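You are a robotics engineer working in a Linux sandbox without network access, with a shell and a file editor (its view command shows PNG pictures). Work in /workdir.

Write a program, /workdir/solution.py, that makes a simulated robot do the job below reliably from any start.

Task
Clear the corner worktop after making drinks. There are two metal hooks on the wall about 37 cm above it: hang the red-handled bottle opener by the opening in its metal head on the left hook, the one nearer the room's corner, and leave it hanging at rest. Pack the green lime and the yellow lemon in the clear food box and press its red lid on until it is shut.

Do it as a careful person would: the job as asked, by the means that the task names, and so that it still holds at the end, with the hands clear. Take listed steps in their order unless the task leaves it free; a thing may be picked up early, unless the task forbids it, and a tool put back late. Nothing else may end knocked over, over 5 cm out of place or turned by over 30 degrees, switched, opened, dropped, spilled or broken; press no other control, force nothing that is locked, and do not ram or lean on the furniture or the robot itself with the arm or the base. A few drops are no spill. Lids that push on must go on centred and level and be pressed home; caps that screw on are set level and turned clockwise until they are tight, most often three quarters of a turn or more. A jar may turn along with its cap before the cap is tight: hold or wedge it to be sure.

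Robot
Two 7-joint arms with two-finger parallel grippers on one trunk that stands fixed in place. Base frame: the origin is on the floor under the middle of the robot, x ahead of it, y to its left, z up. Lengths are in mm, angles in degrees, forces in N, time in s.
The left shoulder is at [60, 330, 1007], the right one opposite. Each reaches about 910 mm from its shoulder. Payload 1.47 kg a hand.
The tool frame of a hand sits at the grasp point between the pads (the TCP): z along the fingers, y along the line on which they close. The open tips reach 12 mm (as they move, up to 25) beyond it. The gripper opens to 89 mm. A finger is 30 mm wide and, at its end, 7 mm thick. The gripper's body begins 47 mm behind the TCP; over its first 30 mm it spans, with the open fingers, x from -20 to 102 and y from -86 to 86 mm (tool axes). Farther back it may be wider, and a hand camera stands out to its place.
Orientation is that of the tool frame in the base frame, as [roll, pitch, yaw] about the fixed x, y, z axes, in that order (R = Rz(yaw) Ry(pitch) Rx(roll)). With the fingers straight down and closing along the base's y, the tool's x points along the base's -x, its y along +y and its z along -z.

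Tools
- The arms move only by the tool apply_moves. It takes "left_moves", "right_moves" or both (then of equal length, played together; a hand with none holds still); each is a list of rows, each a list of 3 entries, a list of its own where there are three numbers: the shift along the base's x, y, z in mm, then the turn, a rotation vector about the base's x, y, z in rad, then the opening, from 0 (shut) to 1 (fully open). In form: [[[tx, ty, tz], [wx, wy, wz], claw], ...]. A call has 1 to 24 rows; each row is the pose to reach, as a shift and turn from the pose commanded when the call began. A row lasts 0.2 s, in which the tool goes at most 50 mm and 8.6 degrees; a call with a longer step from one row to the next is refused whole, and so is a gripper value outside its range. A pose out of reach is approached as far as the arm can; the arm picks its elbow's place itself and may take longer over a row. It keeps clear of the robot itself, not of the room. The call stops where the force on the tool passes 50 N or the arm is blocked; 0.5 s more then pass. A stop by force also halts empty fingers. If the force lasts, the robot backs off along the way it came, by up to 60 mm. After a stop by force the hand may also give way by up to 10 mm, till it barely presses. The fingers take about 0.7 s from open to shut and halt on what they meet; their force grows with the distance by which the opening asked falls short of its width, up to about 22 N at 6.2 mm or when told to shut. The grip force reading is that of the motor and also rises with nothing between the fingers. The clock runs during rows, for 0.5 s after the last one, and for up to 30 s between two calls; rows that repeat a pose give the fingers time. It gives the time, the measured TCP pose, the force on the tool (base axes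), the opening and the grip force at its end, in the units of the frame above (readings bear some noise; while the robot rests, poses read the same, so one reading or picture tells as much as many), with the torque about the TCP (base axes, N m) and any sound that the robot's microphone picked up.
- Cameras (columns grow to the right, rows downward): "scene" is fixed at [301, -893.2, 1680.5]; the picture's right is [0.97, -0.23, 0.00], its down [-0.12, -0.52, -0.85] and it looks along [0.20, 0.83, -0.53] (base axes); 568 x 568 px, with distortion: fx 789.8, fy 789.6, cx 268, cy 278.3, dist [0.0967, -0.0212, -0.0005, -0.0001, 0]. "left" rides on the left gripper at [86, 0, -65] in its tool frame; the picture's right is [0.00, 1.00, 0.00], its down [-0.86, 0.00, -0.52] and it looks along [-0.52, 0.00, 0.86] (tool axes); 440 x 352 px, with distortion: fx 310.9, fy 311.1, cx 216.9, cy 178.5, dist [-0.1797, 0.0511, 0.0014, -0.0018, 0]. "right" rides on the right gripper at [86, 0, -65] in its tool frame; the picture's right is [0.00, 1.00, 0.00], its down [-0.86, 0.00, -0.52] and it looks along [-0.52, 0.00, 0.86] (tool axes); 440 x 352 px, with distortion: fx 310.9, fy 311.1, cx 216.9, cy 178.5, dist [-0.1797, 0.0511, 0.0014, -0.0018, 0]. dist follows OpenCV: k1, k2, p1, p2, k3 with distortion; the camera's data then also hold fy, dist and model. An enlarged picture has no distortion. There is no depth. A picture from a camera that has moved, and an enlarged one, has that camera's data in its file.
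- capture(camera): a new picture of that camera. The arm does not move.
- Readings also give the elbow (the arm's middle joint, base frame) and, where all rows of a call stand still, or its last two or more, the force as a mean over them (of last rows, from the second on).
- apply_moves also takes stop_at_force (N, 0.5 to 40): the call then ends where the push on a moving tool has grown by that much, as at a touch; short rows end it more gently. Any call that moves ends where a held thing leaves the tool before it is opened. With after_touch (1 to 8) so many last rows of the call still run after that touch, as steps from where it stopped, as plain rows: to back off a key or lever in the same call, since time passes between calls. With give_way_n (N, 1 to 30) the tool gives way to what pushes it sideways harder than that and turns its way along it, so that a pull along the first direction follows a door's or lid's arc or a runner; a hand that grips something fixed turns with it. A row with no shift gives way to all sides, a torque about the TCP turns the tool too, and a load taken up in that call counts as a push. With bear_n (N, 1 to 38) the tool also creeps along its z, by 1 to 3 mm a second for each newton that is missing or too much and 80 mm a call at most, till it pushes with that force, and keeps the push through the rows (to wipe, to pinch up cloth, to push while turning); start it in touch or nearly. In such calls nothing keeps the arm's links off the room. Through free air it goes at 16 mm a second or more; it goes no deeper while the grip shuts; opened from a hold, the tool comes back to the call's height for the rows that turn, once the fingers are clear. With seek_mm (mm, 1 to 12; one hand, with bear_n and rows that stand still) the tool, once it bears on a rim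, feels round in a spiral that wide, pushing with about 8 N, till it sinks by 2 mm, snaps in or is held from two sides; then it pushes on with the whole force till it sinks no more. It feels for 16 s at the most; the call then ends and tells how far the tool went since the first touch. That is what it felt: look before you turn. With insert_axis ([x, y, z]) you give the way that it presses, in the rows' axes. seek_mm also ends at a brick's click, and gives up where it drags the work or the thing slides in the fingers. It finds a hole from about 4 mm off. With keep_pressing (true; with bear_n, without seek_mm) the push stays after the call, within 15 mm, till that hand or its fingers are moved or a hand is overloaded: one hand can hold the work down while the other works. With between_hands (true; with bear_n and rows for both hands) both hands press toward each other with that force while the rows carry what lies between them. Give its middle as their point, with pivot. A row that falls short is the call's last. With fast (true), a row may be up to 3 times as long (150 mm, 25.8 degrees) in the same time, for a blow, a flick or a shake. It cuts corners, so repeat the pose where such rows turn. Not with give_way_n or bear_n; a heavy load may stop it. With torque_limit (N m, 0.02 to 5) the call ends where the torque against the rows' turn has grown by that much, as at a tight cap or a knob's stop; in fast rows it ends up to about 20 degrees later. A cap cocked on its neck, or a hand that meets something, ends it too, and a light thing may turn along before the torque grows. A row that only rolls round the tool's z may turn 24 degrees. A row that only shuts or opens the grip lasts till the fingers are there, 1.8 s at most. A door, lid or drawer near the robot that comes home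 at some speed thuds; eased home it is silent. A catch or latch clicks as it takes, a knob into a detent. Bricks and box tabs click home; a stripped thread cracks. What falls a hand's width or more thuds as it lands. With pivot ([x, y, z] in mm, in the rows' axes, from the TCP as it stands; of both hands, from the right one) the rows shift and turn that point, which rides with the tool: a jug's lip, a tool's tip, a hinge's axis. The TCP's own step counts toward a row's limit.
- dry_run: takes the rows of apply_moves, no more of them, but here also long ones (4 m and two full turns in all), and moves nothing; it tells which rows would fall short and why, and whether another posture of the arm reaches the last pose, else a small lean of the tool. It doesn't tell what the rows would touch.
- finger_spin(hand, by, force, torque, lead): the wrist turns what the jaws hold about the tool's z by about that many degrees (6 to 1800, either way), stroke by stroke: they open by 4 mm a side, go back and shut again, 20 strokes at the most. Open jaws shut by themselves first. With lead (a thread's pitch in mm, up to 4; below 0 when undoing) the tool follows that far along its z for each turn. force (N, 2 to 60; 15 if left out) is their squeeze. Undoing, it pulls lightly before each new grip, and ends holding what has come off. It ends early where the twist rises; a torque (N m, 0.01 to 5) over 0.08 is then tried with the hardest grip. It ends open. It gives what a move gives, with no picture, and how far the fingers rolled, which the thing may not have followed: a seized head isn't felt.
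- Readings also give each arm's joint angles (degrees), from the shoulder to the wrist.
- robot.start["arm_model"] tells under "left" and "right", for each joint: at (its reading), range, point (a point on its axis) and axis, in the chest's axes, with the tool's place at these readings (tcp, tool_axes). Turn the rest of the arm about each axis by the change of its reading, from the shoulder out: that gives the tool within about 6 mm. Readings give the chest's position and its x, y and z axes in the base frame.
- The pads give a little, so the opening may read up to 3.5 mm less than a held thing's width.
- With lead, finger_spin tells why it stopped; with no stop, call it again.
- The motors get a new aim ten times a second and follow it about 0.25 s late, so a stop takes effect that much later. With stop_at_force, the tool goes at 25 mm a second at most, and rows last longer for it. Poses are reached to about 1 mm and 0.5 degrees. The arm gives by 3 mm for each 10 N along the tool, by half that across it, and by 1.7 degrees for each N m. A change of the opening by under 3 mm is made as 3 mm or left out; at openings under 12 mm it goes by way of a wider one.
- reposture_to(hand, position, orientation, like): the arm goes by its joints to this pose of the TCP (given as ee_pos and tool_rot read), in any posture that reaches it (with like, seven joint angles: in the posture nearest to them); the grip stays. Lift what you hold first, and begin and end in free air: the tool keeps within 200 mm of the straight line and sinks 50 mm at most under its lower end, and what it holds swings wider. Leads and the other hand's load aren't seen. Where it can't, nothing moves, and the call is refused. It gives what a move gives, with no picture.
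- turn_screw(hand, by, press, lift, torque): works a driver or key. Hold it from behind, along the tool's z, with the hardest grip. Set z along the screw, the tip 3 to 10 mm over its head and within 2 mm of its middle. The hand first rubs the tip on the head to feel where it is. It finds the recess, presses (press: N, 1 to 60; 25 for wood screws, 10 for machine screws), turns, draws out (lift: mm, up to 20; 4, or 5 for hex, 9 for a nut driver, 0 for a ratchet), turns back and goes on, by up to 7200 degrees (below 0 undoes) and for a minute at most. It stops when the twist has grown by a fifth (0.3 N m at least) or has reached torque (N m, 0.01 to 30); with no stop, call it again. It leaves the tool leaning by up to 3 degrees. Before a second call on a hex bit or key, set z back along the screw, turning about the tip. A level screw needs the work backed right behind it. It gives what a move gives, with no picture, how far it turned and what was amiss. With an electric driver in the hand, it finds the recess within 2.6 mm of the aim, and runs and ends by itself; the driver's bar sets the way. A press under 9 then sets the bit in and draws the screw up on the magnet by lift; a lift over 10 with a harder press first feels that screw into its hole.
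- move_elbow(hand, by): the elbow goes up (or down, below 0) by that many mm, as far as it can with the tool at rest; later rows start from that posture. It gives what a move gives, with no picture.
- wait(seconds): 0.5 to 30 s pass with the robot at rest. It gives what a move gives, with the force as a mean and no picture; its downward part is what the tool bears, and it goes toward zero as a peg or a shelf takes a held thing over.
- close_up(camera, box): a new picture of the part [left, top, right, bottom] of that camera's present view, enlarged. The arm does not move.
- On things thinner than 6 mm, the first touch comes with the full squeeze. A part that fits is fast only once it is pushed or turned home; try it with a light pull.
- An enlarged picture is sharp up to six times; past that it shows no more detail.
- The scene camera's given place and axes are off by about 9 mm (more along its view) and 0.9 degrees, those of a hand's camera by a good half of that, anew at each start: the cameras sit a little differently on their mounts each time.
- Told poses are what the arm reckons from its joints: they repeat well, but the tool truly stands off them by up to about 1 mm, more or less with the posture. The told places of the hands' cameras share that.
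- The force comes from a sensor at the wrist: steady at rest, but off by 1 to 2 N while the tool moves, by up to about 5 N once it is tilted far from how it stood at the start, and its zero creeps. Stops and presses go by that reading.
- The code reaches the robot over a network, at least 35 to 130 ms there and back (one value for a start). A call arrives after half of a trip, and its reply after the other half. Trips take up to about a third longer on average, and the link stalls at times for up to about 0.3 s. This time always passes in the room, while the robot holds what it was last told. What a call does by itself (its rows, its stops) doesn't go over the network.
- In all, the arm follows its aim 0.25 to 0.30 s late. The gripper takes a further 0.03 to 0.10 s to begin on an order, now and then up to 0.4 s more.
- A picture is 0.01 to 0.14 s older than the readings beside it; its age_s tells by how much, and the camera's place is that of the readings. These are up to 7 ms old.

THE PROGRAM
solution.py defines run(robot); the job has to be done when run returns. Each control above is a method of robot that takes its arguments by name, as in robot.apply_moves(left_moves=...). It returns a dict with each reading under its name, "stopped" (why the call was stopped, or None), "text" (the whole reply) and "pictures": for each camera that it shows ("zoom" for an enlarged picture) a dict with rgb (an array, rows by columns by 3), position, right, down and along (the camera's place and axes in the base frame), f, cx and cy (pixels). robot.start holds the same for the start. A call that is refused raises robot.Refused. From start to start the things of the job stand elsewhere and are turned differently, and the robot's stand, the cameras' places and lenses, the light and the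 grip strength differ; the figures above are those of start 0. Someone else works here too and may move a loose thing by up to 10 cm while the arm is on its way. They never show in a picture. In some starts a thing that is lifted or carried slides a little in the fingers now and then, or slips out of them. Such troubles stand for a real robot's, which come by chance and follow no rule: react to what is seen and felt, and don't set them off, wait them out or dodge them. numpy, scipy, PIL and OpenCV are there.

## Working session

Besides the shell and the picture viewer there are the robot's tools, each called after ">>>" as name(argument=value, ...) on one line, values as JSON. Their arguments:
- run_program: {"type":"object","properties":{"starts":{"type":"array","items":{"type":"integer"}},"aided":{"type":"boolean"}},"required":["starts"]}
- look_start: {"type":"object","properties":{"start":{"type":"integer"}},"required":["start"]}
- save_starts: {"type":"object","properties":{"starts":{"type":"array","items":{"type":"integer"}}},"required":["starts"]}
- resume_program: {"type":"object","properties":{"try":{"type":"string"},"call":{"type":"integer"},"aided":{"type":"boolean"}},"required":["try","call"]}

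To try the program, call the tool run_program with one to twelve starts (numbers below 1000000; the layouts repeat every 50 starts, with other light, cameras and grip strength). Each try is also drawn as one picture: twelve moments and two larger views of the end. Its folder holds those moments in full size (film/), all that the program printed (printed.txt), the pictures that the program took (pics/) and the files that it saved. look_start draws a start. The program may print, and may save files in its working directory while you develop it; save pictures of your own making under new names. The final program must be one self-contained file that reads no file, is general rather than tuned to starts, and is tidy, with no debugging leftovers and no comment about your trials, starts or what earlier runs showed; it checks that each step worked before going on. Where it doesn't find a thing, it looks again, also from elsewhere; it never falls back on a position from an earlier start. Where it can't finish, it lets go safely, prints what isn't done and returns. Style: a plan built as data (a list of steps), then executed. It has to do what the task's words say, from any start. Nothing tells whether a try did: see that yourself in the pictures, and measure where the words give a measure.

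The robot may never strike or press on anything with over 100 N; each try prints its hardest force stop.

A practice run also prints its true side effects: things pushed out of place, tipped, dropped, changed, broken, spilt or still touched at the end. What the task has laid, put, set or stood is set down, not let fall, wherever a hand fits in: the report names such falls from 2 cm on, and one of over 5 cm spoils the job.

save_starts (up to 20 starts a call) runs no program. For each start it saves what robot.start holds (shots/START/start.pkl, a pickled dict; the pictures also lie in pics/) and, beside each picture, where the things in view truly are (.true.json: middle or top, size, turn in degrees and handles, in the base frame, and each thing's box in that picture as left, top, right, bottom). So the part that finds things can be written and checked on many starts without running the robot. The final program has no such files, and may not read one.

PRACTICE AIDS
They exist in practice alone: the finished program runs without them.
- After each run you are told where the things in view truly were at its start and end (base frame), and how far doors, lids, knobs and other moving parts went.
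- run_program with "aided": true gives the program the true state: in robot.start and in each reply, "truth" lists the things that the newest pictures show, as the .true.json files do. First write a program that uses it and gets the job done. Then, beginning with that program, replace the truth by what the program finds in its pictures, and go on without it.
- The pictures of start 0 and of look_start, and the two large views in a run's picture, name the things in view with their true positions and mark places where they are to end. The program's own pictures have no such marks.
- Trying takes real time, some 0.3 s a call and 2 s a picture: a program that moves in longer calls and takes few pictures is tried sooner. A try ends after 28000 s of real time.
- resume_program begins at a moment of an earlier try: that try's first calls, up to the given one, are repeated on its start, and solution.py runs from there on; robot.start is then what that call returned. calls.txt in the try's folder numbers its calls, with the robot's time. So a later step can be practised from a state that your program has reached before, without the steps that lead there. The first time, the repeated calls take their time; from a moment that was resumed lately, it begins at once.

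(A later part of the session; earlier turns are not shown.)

```bash
cd /workdir; wc -l src/*.py tmp/dev.py tmp/vz.py; cat src/00_head.py src/10_arm.py src/20_room.py
```

```text
  110 src/00_head.py
  140 src/10_arm.py
   34 src/20_room.py
  129 src/30_plan.py
   91 src/40_drive.py
  191 src/50_vision.py
   97 src/55_shapes.py
  126 src/60_find.py
   70 tmp/dev.py
   67 tmp/vz.py
 1055 total
"""Hang the bottle opener on the left hook, pack the lime and the lemon, and shut the food box.

Lengths are in mm. Angles are in radians unless a name or a comment says degrees.
"""
from collections.abc import Callable
from dataclasses import dataclass, field
from functools import cache

import cv2
import numpy as np
from scipy import ndimage
from scipy.spatial.transform import Rotation

X, Y, Z = np.eye(3)
SIDES = ("left", "right")


class Setback(Exception):
    """A step did not work out and has to be begun again."""


# ---------------------------------------------------------------- geometry

def unit(v):
    v = np.asarray(v, float)
    return v / np.linalg.norm(v, axis=-1, keepdims=True)


def ramp(value, low, high):
    return np.clip((value - low) / (high - low), 0, 1)


def turn(vector):
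    return Rotation.from_rotvec(vector).as_matrix()


def turn_vector(matrix):
    return Rotation.from_matrix(matrix).as_rotvec()


def about(axis, angles):
    """Rotation matrices about the y (1) or z (2) axis, one for each angle."""
    i, j = (axis + 1) % 3, (axis + 2) % 3
    m = np.zeros(np.shape(angles) + (3, 3))
    m[..., axis, axis] = 1
    m[..., i, i] = m[..., j, j] = np.cos(angles)
    m[..., j, i] = np.sin(angles)
    m[..., i, j] = -m[..., j, i]
    return m


def heading(angle):
    return np.array([np.cos(angle), np.sin(angle), 0.0])


def wrap(angle, period=2 * np.pi):
    return (angle + period / 2) % period - period / 2


def axes(z, x):
    """A rotation matrix with this z axis and an x axis as near to x as can be."""
    z = unit(z)
    x = unit(x - z * np.dot(x, z))
    return np.column_stack([x, np.cross(z, x), z])


@dataclass
class Pose:
    p: np.ndarray
    R: np.ndarray = field(default_factory=lambda: np.eye(3))

    def __matmul__(self, other):
        return Pose(self.p + self.R @ other.p, self.R @ other.R)

    def inverse(self):
        return Pose(-self.R.T @ self.p, self.R.T)

    def outer(self, points):
        return np.asarray(points, float) @ self.R.T + self.p

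    def inner(self, points):
        return (np.asarray(points, float) - self.p) @ self.R

    def shifted(self, shift):
        return Pose(self.p + shift, self.R)

    def backed(self, distance):
        return self.shifted(-distance * self.R[:, 2])

    def toward(self, other, part):
        return Pose(self.p + part * (other.p - self.p), turn(part * turn_vector(other.R @ self.R.T)) @ self.R)

    @property
    def yaw(self):
        return np.arctan2(self.R[1, 0], self.R[0, 0])


def level(p, yaw):
    return Pose(np.asarray(p, float), about(2, yaw))


def chain(a, b, radius, count):
    """A row of balls (x, y, z, radius) from a to b."""
    return np.column_stack([np.linspace(a, b, count), np.full(count, float(radius))])


def box_distance(points, low, high):
    d = np.maximum(np.asarray(low) - points, points - np.asarray(high))
    return np.linalg.norm(np.maximum(d, 0), axis=-1) + np.minimum(d.max(axis=-1), 0)


# ---------------------------------------------------------------- the robot's body

# Balls that cover the links of the straight right arm, from its shoulder: (joint they ride on, balls).
LINK_BALLS = [
    (0, chain((0, 0, -200), (0, 0, 0), 54, 4)),
    (1, chain((0, 72, 0), (0, 72, 70), 48, 2)),
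    (1, chain((0, 45, 115), (0, 0, 160), 50, 2)),
    (2, chain((10, 0, 215), (52, 0, 293), 52, 3)),
    (3, chain((52, -80, 293), (-20, -80, 390), 45, 4)),
    (3, chain((-25, -35, 400), (-25, 0, 410), 46, 2)),
    (3, chain((-25, 0, 450), (-25, 0, 490), 46, 2)),
    (4, chain((-25, -35, 530), (-25, -68, 575), 38, 2)),
    (4, chain((-25, -66, 610), (-25, -62, 638), 41, 2)),
    (5, chain((-25, 0, 635), (-101, 0, 625), 46, 3)),
    (5, chain((-101, 0, 665), (-101, 0, 735), 43, 3)),
]
# The gripper's body, the box on its back and the camera on its stalk, in the tool frame.
PALM_BALLS = np.vstack([
    chain((0, -30, -110), (0, 30, -110), 36, 3),
    chain((0, -36, -70), (0, 36, -70), 25, 4),
    chain((-50, 0, -125), (-50, 0, -95), 26, 2),
    chain((50, 0, -125), (70, 0, -92), 12, 3),
    [(88, 0, -68, 24)],
])
FULL_OPENING = 88.8
CAMERA_MOUNT = Pose(np.array([86.0, 0, -65]), axes([-0.518, 0, 0.855], Y))


def tip_reach(opening):
    """How far the finger tips stand beyond the tool's centre point at this opening."""
    return np.sqrt(53.9 ** 2 - (opening / 2 - 9.6) ** 2) - 29.26


def hand_balls(opening):
    tip, balls = tip_reach(opening), [PALM_BALLS]
    for s in (-1, 1):
        y = s * opening / 2
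        balls += [chain((-11, y + 4 * s, tip - 4), (11, y + 4 * s, tip - 4), 4.5, 3),
                  chain((-9, y + 5 * s, tip - 20), (9, y + 5 * s, tip - 20), 7, 2),
                  chain((0, y + 12 * s, tip - 40), (0, y + 22 * s, tip - 65), 18, 2)]
    return np.vstack(balls)


class Kinematics:
    """One arm: joints about z and y by turns, with offsets at the elbow and the wrist."""

    def __init__(self, start, side):
        model = start["arm_model"][side]
        points, spins, tcp = np.array(model["point"]), unit(model["axis"]), np.array(model["tcp"])
        for i, angle in enumerate(np.radians(model["at"])):
            back = turn(-angle * spins[i])
            tcp = points[i] + back @ (tcp - points[i])
            points[i + 1:] = points[i] + (points[i + 1:] - points[i]) @ back.T
            spins[i + 1:] = spins[i + 1:] @ back.T
        self.signs = np.sign(spins.sum(axis=1))
        self.shoulder = points[0] + start["chest position"]
        self.points = (np.vstack([points, tcp]) - points[0]) * [1, 0, 1]
        self.tool_axes = np.diag([-1.0, -1, 1])
        self.low, self.high = np.radians(model["range"]).T
        mirror = [1, 1 if side == "right" else -1, 1, 1]
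        self.ball_link = np.concatenate([[link] * len(balls) for link, balls in LINK_BALLS])
        self.balls = np.vstack([balls for _, balls in LINK_BALLS]) * mirror

    def frames(self, q):
        """For postures (n, 7): each link's turn (n, 7, 3, 3) and each joint's place with the tool's (n, 8, 3)."""
        turns, places = np.empty((len(q), 7, 3, 3)), np.empty((len(q), 8, 3))
        places[:, 0], R = self.shoulder, np.eye(3)
        for i in range(7):
            R = turns[:, i] = R @ about(2 - i % 2, self.signs[i] * q[:, i])
            places[:, i + 1] = places[:, i] + R @ (self.points[i + 1] - self.points[i])
        return turns, places

    def pose(self, q):
        turns, places = self.frames(q[None])
        return Pose(places[0, 7], turns[0, 6] @ self.tool_axes)

    def body(self, q, tool_balls):
        """Centres (n, balls, 3) and radii of the links' balls followed by the tool's."""
        turns, places = self.frames(q)
        k = self.ball_link
        links = places[:, k] + np.einsum("nkij,kj->nki", turns[:, k], self.balls[:, :3] - self.points[k])
        tool = places[:, 7:] + (tool_balls[:, :3] @ self.tool_axes) @ turns[:, 6].transpose(0, 2, 1)
        return np.concatenate([links, tool], axis=1), np.concatenate([self.balls[:, 3], tool_balls[:, 3]])

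    def jacobian(self, q):
        """The Jacobian with lengths in units of 300 mm, and the tool's places and axes."""
        turns, places = self.frames(q)
        spins = np.stack([turns[:, i, :, 2 - i % 2] * self.signs[i] for i in range(7)], axis=1)
        sweep = np.cross(spins, places[:, 7:] - places[:, :7]) / 300
        return np.concatenate([sweep, spins], axis=2).transpose(0, 2, 1), places[:, 7], turns[:, 6] @ self.tool_axes

    def agility(self, q):
        """How far postures are from a singular one."""
        return np.linalg.svd(self.jacobian(q)[0], compute_uv=False)[:, -1]

    def swivel(self, q):
        """How far the elbow is turned from upright, about the line from the shoulder to the wrist."""
        places = self.frames(q)[1] - self.shoulder
        line = unit(places[:, 4])
        across = np.cross(line, Z)
        return np.arctan2((places[:, 3] * across).sum(axis=1), (places[:, 3] * np.cross(across, line)).sum(axis=1))

    def slack(self, q):
        return np.minimum(q - self.low, self.high - q).min(axis=-1)

    def track(self, q, goal):
        """The nearest postures that reach the goal, and which of them do."""
        for _ in range(4):
            J, p, R = self.jacobian(q)
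            error = np.hstack([(goal.p - p) / 300, turn_vector(goal.R @ R.transpose(0, 2, 1))])
            Jt = J.transpose(0, 2, 1)
            q = q + (Jt @ np.linalg.solve(J @ Jt + 1e-4 * np.eye(6), error[..., None]))[..., 0]
        return q, np.linalg.norm(error, axis=1) < 0.005

    def postures(self, goal):
        """Postures that reach the goal, found in closed form for a sweep of the last joint."""
        upper, fore = self.points[3], self.points[4] - self.points[3]
        t7 = np.radians(np.arange(-170, 171, 2.0))
        R6 = goal.R @ self.tool_axes @ about(2, -t7)
        wrist = goal.p - self.shoulder - R6 @ (self.points[7] - self.points[5])
        span = ((wrist ** 2).sum(axis=1) - upper @ upper - fore @ fore) / (2 * np.sqrt(upper @ upper * (fore @ fore)))
        t4 = np.arctan2(upper[0], upper[2]) - np.arctan2(fore[0], fore[2]) + np.arccos(np.clip(span, -1, 1))
        w4, w6 = about(1, -t4) @ upper + fore, np.einsum("nji,nj->ni", R6, wrist)
        lean = w4[:, 2] / np.hypot(w6[:, 0], w6[:, 2])
        ok = (np.abs(span) < 1) & (np.abs(lean) < 1)
        t4, t7, R6, wrist, w4, w6, lean = (a[ok] for a in (t4, t7, R6, wrist, w4, w6, lean))
        found = []
        for elbow in (-1, 1):
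            t6 = elbow * np.arccos(lean) - np.arctan2(w6[:, 0], w6[:, 2])
            R5 = R6 @ about(1, -t6)
            w5 = np.einsum("nji,nj->ni", R5, wrist)
            t5 = np.arctan2(0, w4[:, 0]) - np.arctan2(w5[:, 1], w5[:, 0])
            R3 = R5 @ about(2, -t5) @ about(1, -t4)
            for s in (-1, 1):
                t1, t3 = np.arctan2(s * R3[:, 1, 2], s * R3[:, 0, 2]), np.arctan2(s * R3[:, 2, 1], -s * R3[:, 2, 0])
                found.append(np.column_stack([t1, s * np.arccos(np.clip(R3[:, 2, 2], -1, 1)), t3, t4, t5, t6, t7]))
        q = wrap(np.vstack(found) * self.signs)
        return q[self.slack(q) > np.radians(6)]


# ---------------------------------------------------------------- the kitchen

# The room's frame has its origin on the worktop in the corner, x into the back wall, y into the side wall.
WORKTOP_HEIGHT = 800.0
WORKTOP_DEPTH = 532.0
UPSTAND_HEIGHT = 30.0
BACK_WALL = -5.0
FAR = 3000.0
FURNITURE = [
    ((-WORKTOP_DEPTH, -FAR, -FAR), (FAR, FAR, 0)),          # worktop
    ((BACK_WALL, -FAR, -FAR), (FAR, FAR, FAR)),             # back wall
    ((-560, 0, -FAR), (FAR, FAR, FAR)),                     # side wall
    ((-16, -FAR, 0), (FAR, FAR, UPSTAND_HEIGHT)),           # upstands
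    ((-WORKTOP_DEPTH, -16, 0), (FAR, FAR, UPSTAND_HEIGHT)),
    ((-645, -8, -FAR), (-545, FAR, FAR)),                  # door frame
    ((-FAR, 70, -FAR), (-600, FAR, FAR)),                   # sliding door
    ((-500, -20, 385), (-365, FAR, 490)),                   # light switch
    ((-14, -625, 70), (FAR, -440, 165)),                    # sockets
    ((-375, -FAR, 748), (FAR, FAR, FAR)),                   # wall cupboards
    ((-440, -FAR, 0), (FAR, -770, 70)),                     # hob
    ((-41, -488, 368), (FAR, -480, 420)),                   # second hook
]
HOOD_SIDE = -672.0
HOOD_FACE = (np.array([-60.0, 0, 250]), unit([-0.86, 0, -0.51]))
ROBOT_STAND = [((-250, -480, 0), (215, 480, 745)), ((-260, -130, 0), (40, 130, 2000)), ((-160, -130, 1520), (0, 130, 2000))]


def furniture_distance(points):
    """Distance from points in the room's frame to the nearest fixed thing."""
    hood = np.maximum.reduce([points[..., 1] - HOOD_SIDE, (points - HOOD_FACE[0]) @ HOOD_FACE[1],
                              HOOD_FACE[0][2] - points[..., 2], -375 - points[..., 0]])
    return np.minimum.reduce([hood] + [box_distance(points, *box) for box in FURNITURE])
```

```bash
cd /workdir; cat src/30_plan.py src/40_drive.py
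```

```text
# ---------------------------------------------------------------- motion planning

LINK_MARGIN = 8.0


class Space:
    """The free space of one arm, with a given opening and load, among given obstacles."""

    def __init__(self, kin, room, blocks, other_arm, opening, load=None, shunned=()):
        self.kin, self.room, self.blocks, self.other_arm, self.shunned = kin, room, blocks, other_arm, shunned
        self.tool = hand_balls(opening) if load is None else np.vstack([hand_balls(opening), load])
        links = kin.ball_link
        self.margin = np.concatenate([np.where(links > 0, LINK_MARGIN, -50), np.zeros(len(self.tool))])
        rank = np.concatenate([links, np.full(len(self.tool), 7)])
        self.pairs = np.nonzero(rank[:, None] - rank[None] >= 3)
        self.moving = rank >= 2

    def obstacle_distance(self, points):
        d = furniture_distance(self.room.inner(points))
        for pose, half in self.blocks:
            d = np.minimum(d, box_distance(pose.inner(points), -half, half))
        return d

    def tool_clearance(self, pose):
        return (self.obstacle_distance(pose.outer(self.tool[:, :3])) - self.tool[:, 3]).min()

    def clearances(self, q):
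        """For postures (n, 7): the room left round the links, and round the tool."""
        centres, radii = self.kin.body(q, self.tool)
        d = self.obstacle_distance(centres) - radii - self.margin
        c, r = centres[:, self.moving], radii[self.moving]
        stand = np.minimum.reduce([box_distance(c, *box) for box in ROBOT_STAND]) - r
        o = self.other_arm[:, :3]
        square = (c ** 2).sum(axis=2)[..., None] + (o ** 2).sum(axis=1) - 2 * c @ o.T
        other = (np.sqrt(np.maximum(square, 0)) - self.other_arm[:, 3]).min(axis=2) - r - 20
        i, j = self.pairs
        own = np.linalg.norm(centres[:, i] - centres[:, j], axis=2) - radii[i] - radii[j]
        n = len(self.kin.balls)
        body = np.minimum.reduce([d[:, :n].min(axis=1), stand.min(axis=1), other.min(axis=1), own.min(axis=1) - 8])
        for posture in self.shunned:
            body = np.minimum(body, 300 * (np.linalg.norm(q - posture, axis=1) - 0.2))
        return body, d[:, n:].min(axis=1)

    def clearance(self, q):
        return np.minimum(*self.clearances(q))

    def follow(self, q, poses):
        """Carry postures straight through the poses: where they end, the links' least room, the least agility."""
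        room, agility = self.clearances(q)[0], self.kin.agility(q)
        for a, b in zip(poses, poses[1:]):
            steps = int(max(np.linalg.norm(b.p - a.p) / 30, np.linalg.norm(turn_vector(b.R @ a.R.T)) / 0.15)) + 1
            for k in range(1, steps + 1):
                q, reached = self.kin.track(q, a.toward(b, k / steps))
                usable = reached & (self.kin.slack(q) > np.radians(5))
                room = np.minimum(room, np.where(usable, self.clearances(q)[0], -FAR))
                agility = np.minimum(agility, self.kin.agility(q))
        return q, room, agility

    def best_posture(self, poses, near):
        """The best posture at the first pose from which the others follow in straight lines: (cost, posture)."""
        q = self.kin.postures(poses[-1])
        if len(q):
            q = q[self.clearances(q)[0] > 0]
        if not len(q):
            return np.inf, None
        q = q[np.argsort(self.posture_cost(q, self.clearances(q)[0], self.kin.agility(q), near))[:24]]
        q, room, agility = self.follow(q, poses[::-1])
        cost = np.where((room > 0) & (agility > 0.035), self.posture_cost(q, room, agility, near), np.inf)
        return cost.min(), q[cost.argmin()]

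    def posture_cost(self, q, room, agility, near):
        return (3 * np.maximum(1 - room / 45, 0) ** 2 + 3 * np.maximum(1 - agility / 0.2, 0) ** 2
                + np.maximum(1 - self.kin.slack(q) / 0.45, 0) ** 2
                + 0.08 * np.abs(q - near) @ [1, 1, 1, 1, 1, 1, 0.5] + 0.5 * self.kin.swivel(q) ** 2
                + np.maximum(np.abs(q[:, [0, 2, 4, 5]]) - [1.6, 1.4, 1.5, 2.1], 0).sum(axis=1))

    def route(self, start, goal, rng):
        """A list of postures from start to goal with free straight joint moves between them, or None."""
        ends = np.array([start, goal])
        end_room = self.clearance(ends)
        for margin, tries in ((30, 150), (15, 400), (5, 800)):
            def free(a, b):
                q = np.linspace(a, b, int(np.abs(b - a).max() / 0.035) + 2)
                away = np.linalg.norm(q[:, None] - ends, axis=2)
                need = np.minimum(margin, (end_room - 1.5 + 25 * away).min(axis=1))
                return all((self.clearance(q[part]) >= need[part]).all() for part in (np.s_[::-5], np.s_[:]))

            path = [start, goal] if free(start, goal) else self.grow_trees(start, goal, free, tries, rng)
            if path:
                return self.straighten(path, free, rng)
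        return None

    def grow_trees(self, start, goal, free, tries, rng):
        trees = [[[start]], [[goal]]]

        def reach(tree, target, limit):
            branch = min(tree, key=lambda nodes: np.linalg.norm(nodes[-1] - target))
            gap = target - branch[-1]
            node = branch[-1] + gap * min(1, limit / max(np.linalg.norm(gap), 1e-9))
            if free(branch[-1], node):
                tree.append(branch + [node])
                return tree[-1]

        for k in range(tries):
            sample = start + rng.random() * (goal - start) + rng.normal(size=7) * rng.uniform(0.1, 0.9)
            grown = reach(trees[k % 2], np.clip(sample, self.kin.low + 0.1, self.kin.high - 0.1), 0.6)
            joined = grown and reach(trees[1 - k % 2], grown[-1], np.inf)
            if joined:
                path = grown + joined[-2::-1]
                return path[::-1] if k % 2 else path
            if grown:
                reach(trees[1 - k % 2], grown[-1], 0.6)
        return None

    @staticmethod
    def straighten(path, free, rng):
        for _ in range(30 if len(path) > 2 else 0):
            i, j = np.sort(rng.choice(len(path) - 1, 2, replace=False))
            a, b = (path[k] + rng.random() * (path[k + 1] - path[k]) for k in (i, j))
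            if free(a, b):
                path = path[:i + 1] + [a, b] + path[j + 1:]
        lean = [path[0]]
        while len(path) > 1:
            j = next(j for j in range(len(path) - 1, 0, -1) if j == 1 or free(path[0], path[j]))
            path = path[j:]
            lean.append(path[0])
        return lean


# ---------------------------------------------------------------- moving the arms

HOP = np.radians([14, 14, 14, 14, 14, 14, 22])


class Arm:
    """One arm with its hand: readings, planned joint moves and straight tool moves."""

    def __init__(self, cell, side):
        self.cell, self.side = cell, side
        self.kin = Kinematics(cell.robot.start, side)
        self.aim = self.read("width")
        self.load = None
        self.shunned = []

    def read(self, name):
        return np.array(self.cell.readings[f"{self.side}_{name}"], float)

    @property
    def pose(self):
        return Pose(self.read("ee_pos"), Rotation.from_euler("xyz", self.read("tool_rot"), degrees=True).as_matrix())

    @property
    def q(self):
        return np.radians(self.read("joint angles"))

    @property
    def other(self):
        return self.cell.arms[SIDES[self.side == "left"]]

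    def balls(self, q=None):
        centres, radii = self.kin.body((self.q if q is None else q)[None], hand_balls(self.read("width")))
        return np.column_stack([centres[0], radii])

    def space(self, opening=None, load=None, ignore=()):
        return Space(self.kin, self.cell.room, self.cell.blocks(ignore), self.other.balls(),
                     self.read("width") if opening is None else opening, self.load if load is None else load,
                     self.shunned)

    def rows(self, rows, **options):
        """Play rows of (shift, turn vector) with the opening last asked for."""
        claw = float(np.clip(self.aim / FULL_OPENING, 0, 1))
        moves = [[np.round(shift, 2).tolist(), np.round(spin, 5).tolist(), claw] for shift, spin in rows]
        return self.cell.call("apply_moves", **{f"{self.side}_moves": moves}, **options)

    def grip(self, opening):
        self.aim = opening
        return self.rows([(np.zeros(3), np.zeros(3))] * 3)

    def glide(self, goal, step=25.0, **options):
        """Go straight to the goal, by that many mm a row. Gives the reason if the move was stopped."""
        while True:
            shift, spin = goal.p - self.pose.p, turn_vector(goal.R @ self.pose.R.T)
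            count = int(max(np.linalg.norm(shift) / step, np.linalg.norm(spin) / 0.1)) + 1
            stopped = self.rows([(shift * k / count, spin * k / count) for k in range(1, min(count, 24) + 1)], **options)
            if stopped or count <= 24:
                return stopped

    def hop(self, q):
        """Move the joints to a posture nearby. Tells whether the arm took that posture."""
        goal = self.kin.pose(q)
        yaw = goal.yaw
        rest = about(2, -yaw) @ goal.R
        angles = np.degrees([np.arctan2(-rest[1, 2], rest[1, 1]), np.arctan2(-rest[2, 0], rest[0, 0]), yaw])
        try:
            stopped = self.cell.call("reposture_to", hand=self.side, position=goal.p.tolist(),
                                     orientation=angles.tolist(), like=np.degrees(q).tolist())
        except self.cell.robot.Refused:
            return False
        if stopped:
            raise Setback(f"the {self.side} arm was stopped on its way: {stopped}")
        return np.linalg.norm(self.balls()[9:, :3] - self.balls(q)[9:, :3], axis=1).max() < 35

    def travel(self, goal, ignore=()):
        """Go to a posture by a planned way through free air."""
        for _ in range(4):
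            space = self.space(ignore=ignore)
            path = space.route(self.q, goal, self.cell.rng)
            if path is None:
                break
            stops = []
            for a, b in zip(path, path[1:]):
                stops += list(np.linspace(a, b, int((np.abs(b - a) / HOP).max()) + 2)[1:])
            missed = next((q for q in stops if not self.hop(q)), None)
            if missed is None:
                return
            self.shunned.append(missed)
            if np.linalg.norm(missed - goal) < 0.25:
                break
        raise Setback(f"the {self.side} arm finds no free way")
```

```bash
cd /workdir; cat src/50_vision.py src/55_shapes.py
```

```text
# ---------------------------------------------------------------- pictures and outline fitting

FAINT_EDGE = 8.0
MOUNT_SPREAD = np.array([4, 4, 7, 0.006, 0.006, 0.006])


class Picture:
    """A picture of a hand's camera, with the pose and the opening of the hand that took it."""

    def __init__(self, data, arm):
        self.arm, self.tool, self.opening = arm, arm.pose, arm.read("width")
        self.rgb = cv2.GaussianBlur(np.float32(data["rgb"]), (0, 0), 0.7)
        self.focal = np.array([data["f"], data.get("fy", data["f"])])
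        self.middle = np.array([data["cx"], data["cy"]])
        self.dist = np.array(data.get("dist", np.zeros(5)), float)
        self.hidden = np.zeros(self.rgb.shape[:2], np.uint8)
        self.hide(finger_parts(self.opening) + knuckle_parts(self.opening), self.tool)

    @property
    def camera(self):
        return self.tool @ self.arm.mount

    def hide(self, parts, pose, margin=4):
        """Mark the place of something that stands in front."""
        for part in parts:
            uv = np.int32(np.clip(self.pixels(self.outline(pose.outer(part.cloud))[0]), -FAR, FAR))
            if len(uv) > 2:
                cv2.fillPoly(self.hidden, [uv], 1)
                cv2.polylines(self.hidden, [uv], True, 1, 2 * margin + 1)

    def pixels(self, points, camera=None):
        local = (camera or self.camera).inner(points)
        flat = local[..., :2] / np.maximum(local[..., 2:], 1e-3)
        r2 = np.minimum((flat ** 2).sum(axis=-1, keepdims=True), 2)
        k1, k2, p1, p2, k3 = self.dist
        skew = 2 * np.clip(flat, -2, 2) @ [[p2], [p1]]
        return self.middle + self.focal * (flat * (1 + r2 * (k1 + r2 * (k2 + r2 * k3)) + skew) + r2 * [p2, p1])

    def scale(self, point):
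        """Pixels for each mm at a point."""
        return self.focal[0] / max(np.linalg.norm(point - self.camera.p), 60)

    def shows(self, uv, border=2, hidden_too=False):
        high = np.array(self.hidden.shape[::-1]) - 1
        inside = ((uv >= border) & (uv <= high - border)).all(axis=-1)
        u, v = np.moveaxis(np.clip(uv, 0, high).astype(int), -1, 0)
        return inside & (hidden_too | (self.hidden[v, u] == 0))

    def colours(self, uv):
        uv = np.float32(np.clip(uv, -FAR, FAR))
        return cv2.remap(self.rgb, uv, None, cv2.INTER_LINEAR, borderMode=cv2.BORDER_REPLICATE)

    def outline(self, cloud, spacing=4.0):
        """Points along the outline of a convex cloud, and the outline's direction at each."""
        local = self.camera.inner(cloud)
        ahead = local[:, 2] > 20 + 0.3 * np.linalg.norm(local[:, :2], axis=1)
        if ahead.sum() < 3:
            return np.zeros((2, 0, 3))
        cloud, depth = cloud[ahead], local[ahead, 2]
        flat = self.focal * local[ahead, :2] / depth[:, None]
        a = cv2.convexHull(np.float32(flat), returnPoints=False).ravel()
        b = np.roll(a, -1)
        way = np.append(0, np.cumsum(np.linalg.norm(flat[b] - flat[a], axis=1)))
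        count = min(int(way[-1] / spacing) + 8, 600)
        place = np.interp(np.arange(count) * way[-1] / count, way, np.arange(len(way)))
        k = place.astype(int)
        near, far = (1 - place + k) / depth[a[k]], (place - k) / depth[b[k]]
        side = cloud[b[k]] - cloud[a[k]]
        return cloud[a[k]] + side * (far / (near + far))[:, None], unit(side)

    def edges(self, points, directions, part, reach, hidden_too):
        """Look across an outline for the place where the part's colour ends.

        Gives the points that are in view, their outward normals, the edges found and how far each is trusted.
        """
        uv = self.pixels(points)
        seen = self.shows(uv, 3, hidden_too)
        points, uv = points[seen], uv[seen]
        if not len(uv):
            return points, uv, uv, np.zeros(0)
        normals = unit(self.pixels(points + 0.1 * directions[seen]) - uv)[:, ::-1] * [1, -1]
        steps = np.arange(-np.ceil(reach) - 3, np.ceil(reach) + 3.1, 0.5)
        probes = uv[:, None] + steps[:, None] * normals[:, None]
        colours = self.colours(probes)
        profile, tint = colours @ part.look.mix, part.look.tint(colours)
        fall = (profile[:, 3:-7] + profile[:, 4:-6] - profile[:, 6:-4] - profile[:, 7:-3]) / 2
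        steps = steps[6:-6]
        trust = (fall[:, 1:-1] >= fall[:, :-2]) & (fall[:, 1:-1] > fall[:, 2:]) & self.shows(probes[:, 6:-6], 1, hidden_too)
        trust = trust * ramp(np.maximum(tint[:, :-12], tint[:, 3:-9]) - tint[:, 12:], 0.05, 0.25)
        k = (trust * np.sqrt(np.maximum(fall[:, 1:-1], 0)) / (1 + (steps / reach) ** 2)).argmax(axis=1)
        rows = np.arange(len(k))
        before, strength, after = fall[rows, k], fall[rows, k + 1], fall[rows, k + 2]
        shift = steps[k] + 0.25 * np.clip((after - before) / np.maximum(2 * strength - before - after, 1e-6), -1, 1)
        usual = max(np.percentile(strength, 70), FAINT_EDGE)
        return points, normals, uv + shift[:, None] * normals, trust[rows, k] * ramp(strength / usual, 0.15, 0.45)


@dataclass
class Look:
    """A colour: a linear mix of red, green and blue to place its edges, and a tint that is high only inside it."""
    mix: np.ndarray
    tint: Callable


@dataclass
class Part:
    """A convex piece of a thing."""
    cloud: np.ndarray
    look: Look


class Edges:
    """The edges that a picture shows along the outline of a shape at a given pose."""

    def __init__(self, picture, parts, pose, reach, hidden_too=False):
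        self.picture, found, self.length = picture, [], 0
        outlines = [picture.outline(pose.outer(part.cloud)) for part in parts]
        contours = [np.float32(picture.pixels(points)) for points, _ in outlines]
        for part, (points, directions), own in zip(parts, outlines, contours):
            free = np.ones(len(points), bool)
            for contour in contours:
                if contour is not own and len(contour):
                    free &= np.array([cv2.pointPolygonTest(contour, uv, True) < -0.5 for uv in own.tolist()], bool)
            self.length += free.sum()
            found.append(picture.edges(points[free], directions[free], part, reach, hidden_too))
        points, self.normals, self.edges, self.weights = (np.concatenate(column) for column in zip(*found))
        self.points = pose.inner(points)

    def keep(self, which):
        self.points, self.normals, self.edges, self.weights = (
            column[which] for column in (self.points, self.normals, self.edges, self.weights))

    def misses(self, pose, camera=None):
        return ((self.picture.pixels(pose.outer(self.points), camera) - self.edges) * self.normals).sum(axis=1)


def nudged(pose, change):
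    """The pose after a shift and a turn vector, both in its own axes."""
    return pose @ Pose(change[:3], turn(change[3:]))


def settle(misses, weights, change, spread, scale):
    """Improve the change of some parameters, each with its expected spread, till the misses are least."""
    steps = np.diag(np.asarray(spread, float))[np.nonzero(spread)]
    for _ in range(2):
        r = misses(change)
        J = np.column_stack([(misses(change + 1e-3 * step) - r) / 1e-3 for step in steps])
        so_far, move = steps @ change / (steps ** 2).sum(axis=1), np.zeros(len(steps))
        for _ in range(4):
            JW = J.T * weights / (1 + ((r + J @ move) / scale) ** 2) ** 2
            move = -np.linalg.solve(JW @ J + np.eye(len(steps)), JW @ r + so_far)
        change = change + move @ steps
    return change


def support(misses, weights, tolerance):
    return float(np.mean(weights / (1 + (misses / tolerance) ** 4)))


@dataclass
class Fit:
    pose: Pose
    support: float = 0.0    # the share of the outline in view that lies on an edge
    seen: float = 0.0       # the share of the outline that is in view

    @property
    def merit(self):
        return self.support * min(self.seen / 0.6, 1) ** 0.5


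def fit(pictures, parts, guess, spread, reach=12.0, roughness=0.5):
    """Move a shape from a guessed pose, off by up to reach mm, till its outline lies on the edges shown."""
    change = np.zeros(6)
    scales = np.array([picture.scale(guess.p) for picture in pictures])
    for within in np.geomspace(reach, 1.5 * roughness, 5):
        reaches = np.clip(within * scales, 2, 50)
        edges = [Edges(picture, parts, nudged(guess, change), r) for picture, r in zip(pictures, reaches)]
        weights, counts = np.concatenate([e.weights for e in edges]), [len(e.weights) for e in edges]
        if weights.sum() < 5:
            return Fit(guess)

        def misses(c):
            pose = nudged(guess, c)
            return np.concatenate([e.misses(pose) for e in edges])

        change = settle(misses, weights, change, spread, 0.7 * np.repeat(reaches, counts))
    tolerance = np.repeat(1 + roughness * scales, counts)
    return Fit(nudged(guess, change), support(misses(change), weights, tolerance),
               max(len(e.weights) / max(e.length, 1) for e in edges))


# ---------------------------------------------------------------- colours and shapes

def channels(rgb):
    return np.moveaxis(rgb, -1, 0)


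def redness(rgb):
    r, g, b = channels(rgb)
    return ramp((r - np.maximum(g, b) - 0.7 * np.abs(g - b)) / (r + 15), 0.08, 0.25)


def yellowness(rgb):
    r, g, b = channels(rgb)
    return ramp((g - b) / (r + 15), 0.12, 0.3) * ramp(r / (g + 1), 0.9, 0.98)


def greenness(rgb):
    r, g, b = channels(rgb)
    return ramp((g - b) / (g + 15), 0.15, 0.35) * ramp(r / (g + 1), 1.0, 0.92)


def paleness(rgb):
    return 0.8 * np.log(np.maximum(2 * rgb.min(axis=-1) - rgb.max(axis=-1), 0) + 25)


def darkness(rgb):
    return -1.5 * np.log(rgb[..., 2] + 15)


GREY = np.ones(3) / 3
RED = Look(np.array([1, -0.5, -0.5]), redness)
YELLOW = Look(np.array([0.6, 0.3, -0.7]), yellowness)
GREEN = Look(np.array([0.2, 0.8, -1]), greenness)
PALE = Look(GREY, paleness)
DARK = Look(-GREY, darkness)


def slab(*sections):
    """Points round rectangles with round corners, each given as (z, half length, half width, radius)."""
    arc = np.linspace(0, np.pi / 2, 7)
    return np.array([(i * (a - r + r * np.cos(t)), j * (b - r + r * np.sin(t)), z)
                     for z, a, b, r in sections for i in (-1, 1) for j in (-1, 1) for t in arc])


def lathe(*sections):
    """Points round circles about the x axis, each given as (x, radius)."""
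    return np.array([(x, r * np.cos(t), r * np.sin(t)) for x, r in sections for t in np.arange(24) * np.pi / 12])


def oval(half_length, radius):
    t = np.linspace(0.1, np.pi - 0.1, 17)
    return lathe(*zip(half_length * np.sign(np.cos(t)) * np.abs(np.cos(t)) ** 0.92, radius * np.sin(t) ** 0.92))


def finger_parts(opening):
    """The pad, the plate and the rib of each finger, in the tool frame."""
    layers = ((0, 1.2, 15.1, -0.3, 4.3), (1.2, 6, 16.75, 0, 3.85), (6, 12.8, 9, 9.65, 3.1))
    places = [Pose(np.array([0, s * opening / 2, tip_reach(opening) - 20]), np.array([X, s * Z, Y])) for s in (-1, 1)]
    return [Part(place.outer(slab((inner, half, 20, radius), (outer, half, 20, radius)) - back * Y), DARK)
            for place in places for inner, outer, half, back, radius in layers]


def knuckle_parts(opening):
    block = slab((-30, 14, 14, 3), (0, 14, 6, 3))
    return [Part(block + [0, s * (opening / 2 + 11), tip_reach(opening) - 32], DARK) for s in (-1, 1)]


@dataclass(eq=False)
class Thing:
    """Something to be found: its shape about its middle, with x along its length, and where it was last seen."""
    name: str
    parts: list
    half: tuple             # half its length, width and height
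    spread: tuple           # how far its pose may differ from one in which it lies flat
    roughness: float        # how far its outline may differ from the model's
    rim_height: float = 0   # where, above its middle, its outline is widest
    pose: Pose | None = None


OPENER = Thing("bottle opener", [
    Part(lathe((-69.5, 5.7), (-61, 10.1), (-41, 11.5), (-10, 9.8), (18, 7.9)), RED),
    Part(np.vstack([slab((-1.5, 17.5, 19.7, 11), (1.5, 17.5, 19.7, 11)) + 52 * X, lathe((28, 4))]), PALE),
], (70, 20, 11), (20, 20, 1, 0.1, 0.05, 0.3), 0.8)
LIME = Thing("lime", [Part(oval(28.3, 24), GREEN)], (30, 24, 23), (20, 20, 1, 0, 0.05, 0.6), 1.5)
LEMON = Thing("lemon", [Part(oval(39.5, 28.7), YELLOW)], (42, 29, 28), (20, 20, 1, 0, 0.05, 0.6), 1.8)
BOX = Thing("food box", [
    Part(slab((26.1, 80.35, 44.75, 25.5), (30.1, 80.35, 44.75, 25.5)), PALE),
    Part(slab((-28.8, 71, 34.3, 18.5), (26.1, 76, 40.5, 21)), PALE),
], (81, 45, 30), (20, 20, 0.3, 0, 0, 0.3), 0.5, 28)
LID = Thing("lid", [
    Part(slab((-8.9, 83.9, 48.4, 29.3), (6.2, 83.9, 48.4, 29.3), (8, 82.7, 47.2, 28.1), (8.8, 79.8, 44.3, 25.2)), RED),
    *(Part(slab((-18.1, 1.2, 24.6, 0.5), (2.5, 1.2, 24.6, 0.5)) + x * X, RED) for x in (-83.2, 83.2)),
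], (85, 49, 14), (20, 20, 1, 0.02, 0.06, 0.3), 0.5)
PLATE = Thing("hook", [Part(slab((0, 43.45, 25.8, 0.1), (0.6, 43.45, 25.8, 0.1)), DARK)],
              (43, 26, 0), (20, 20, 8, 0, 0, 0), 0.4)
```

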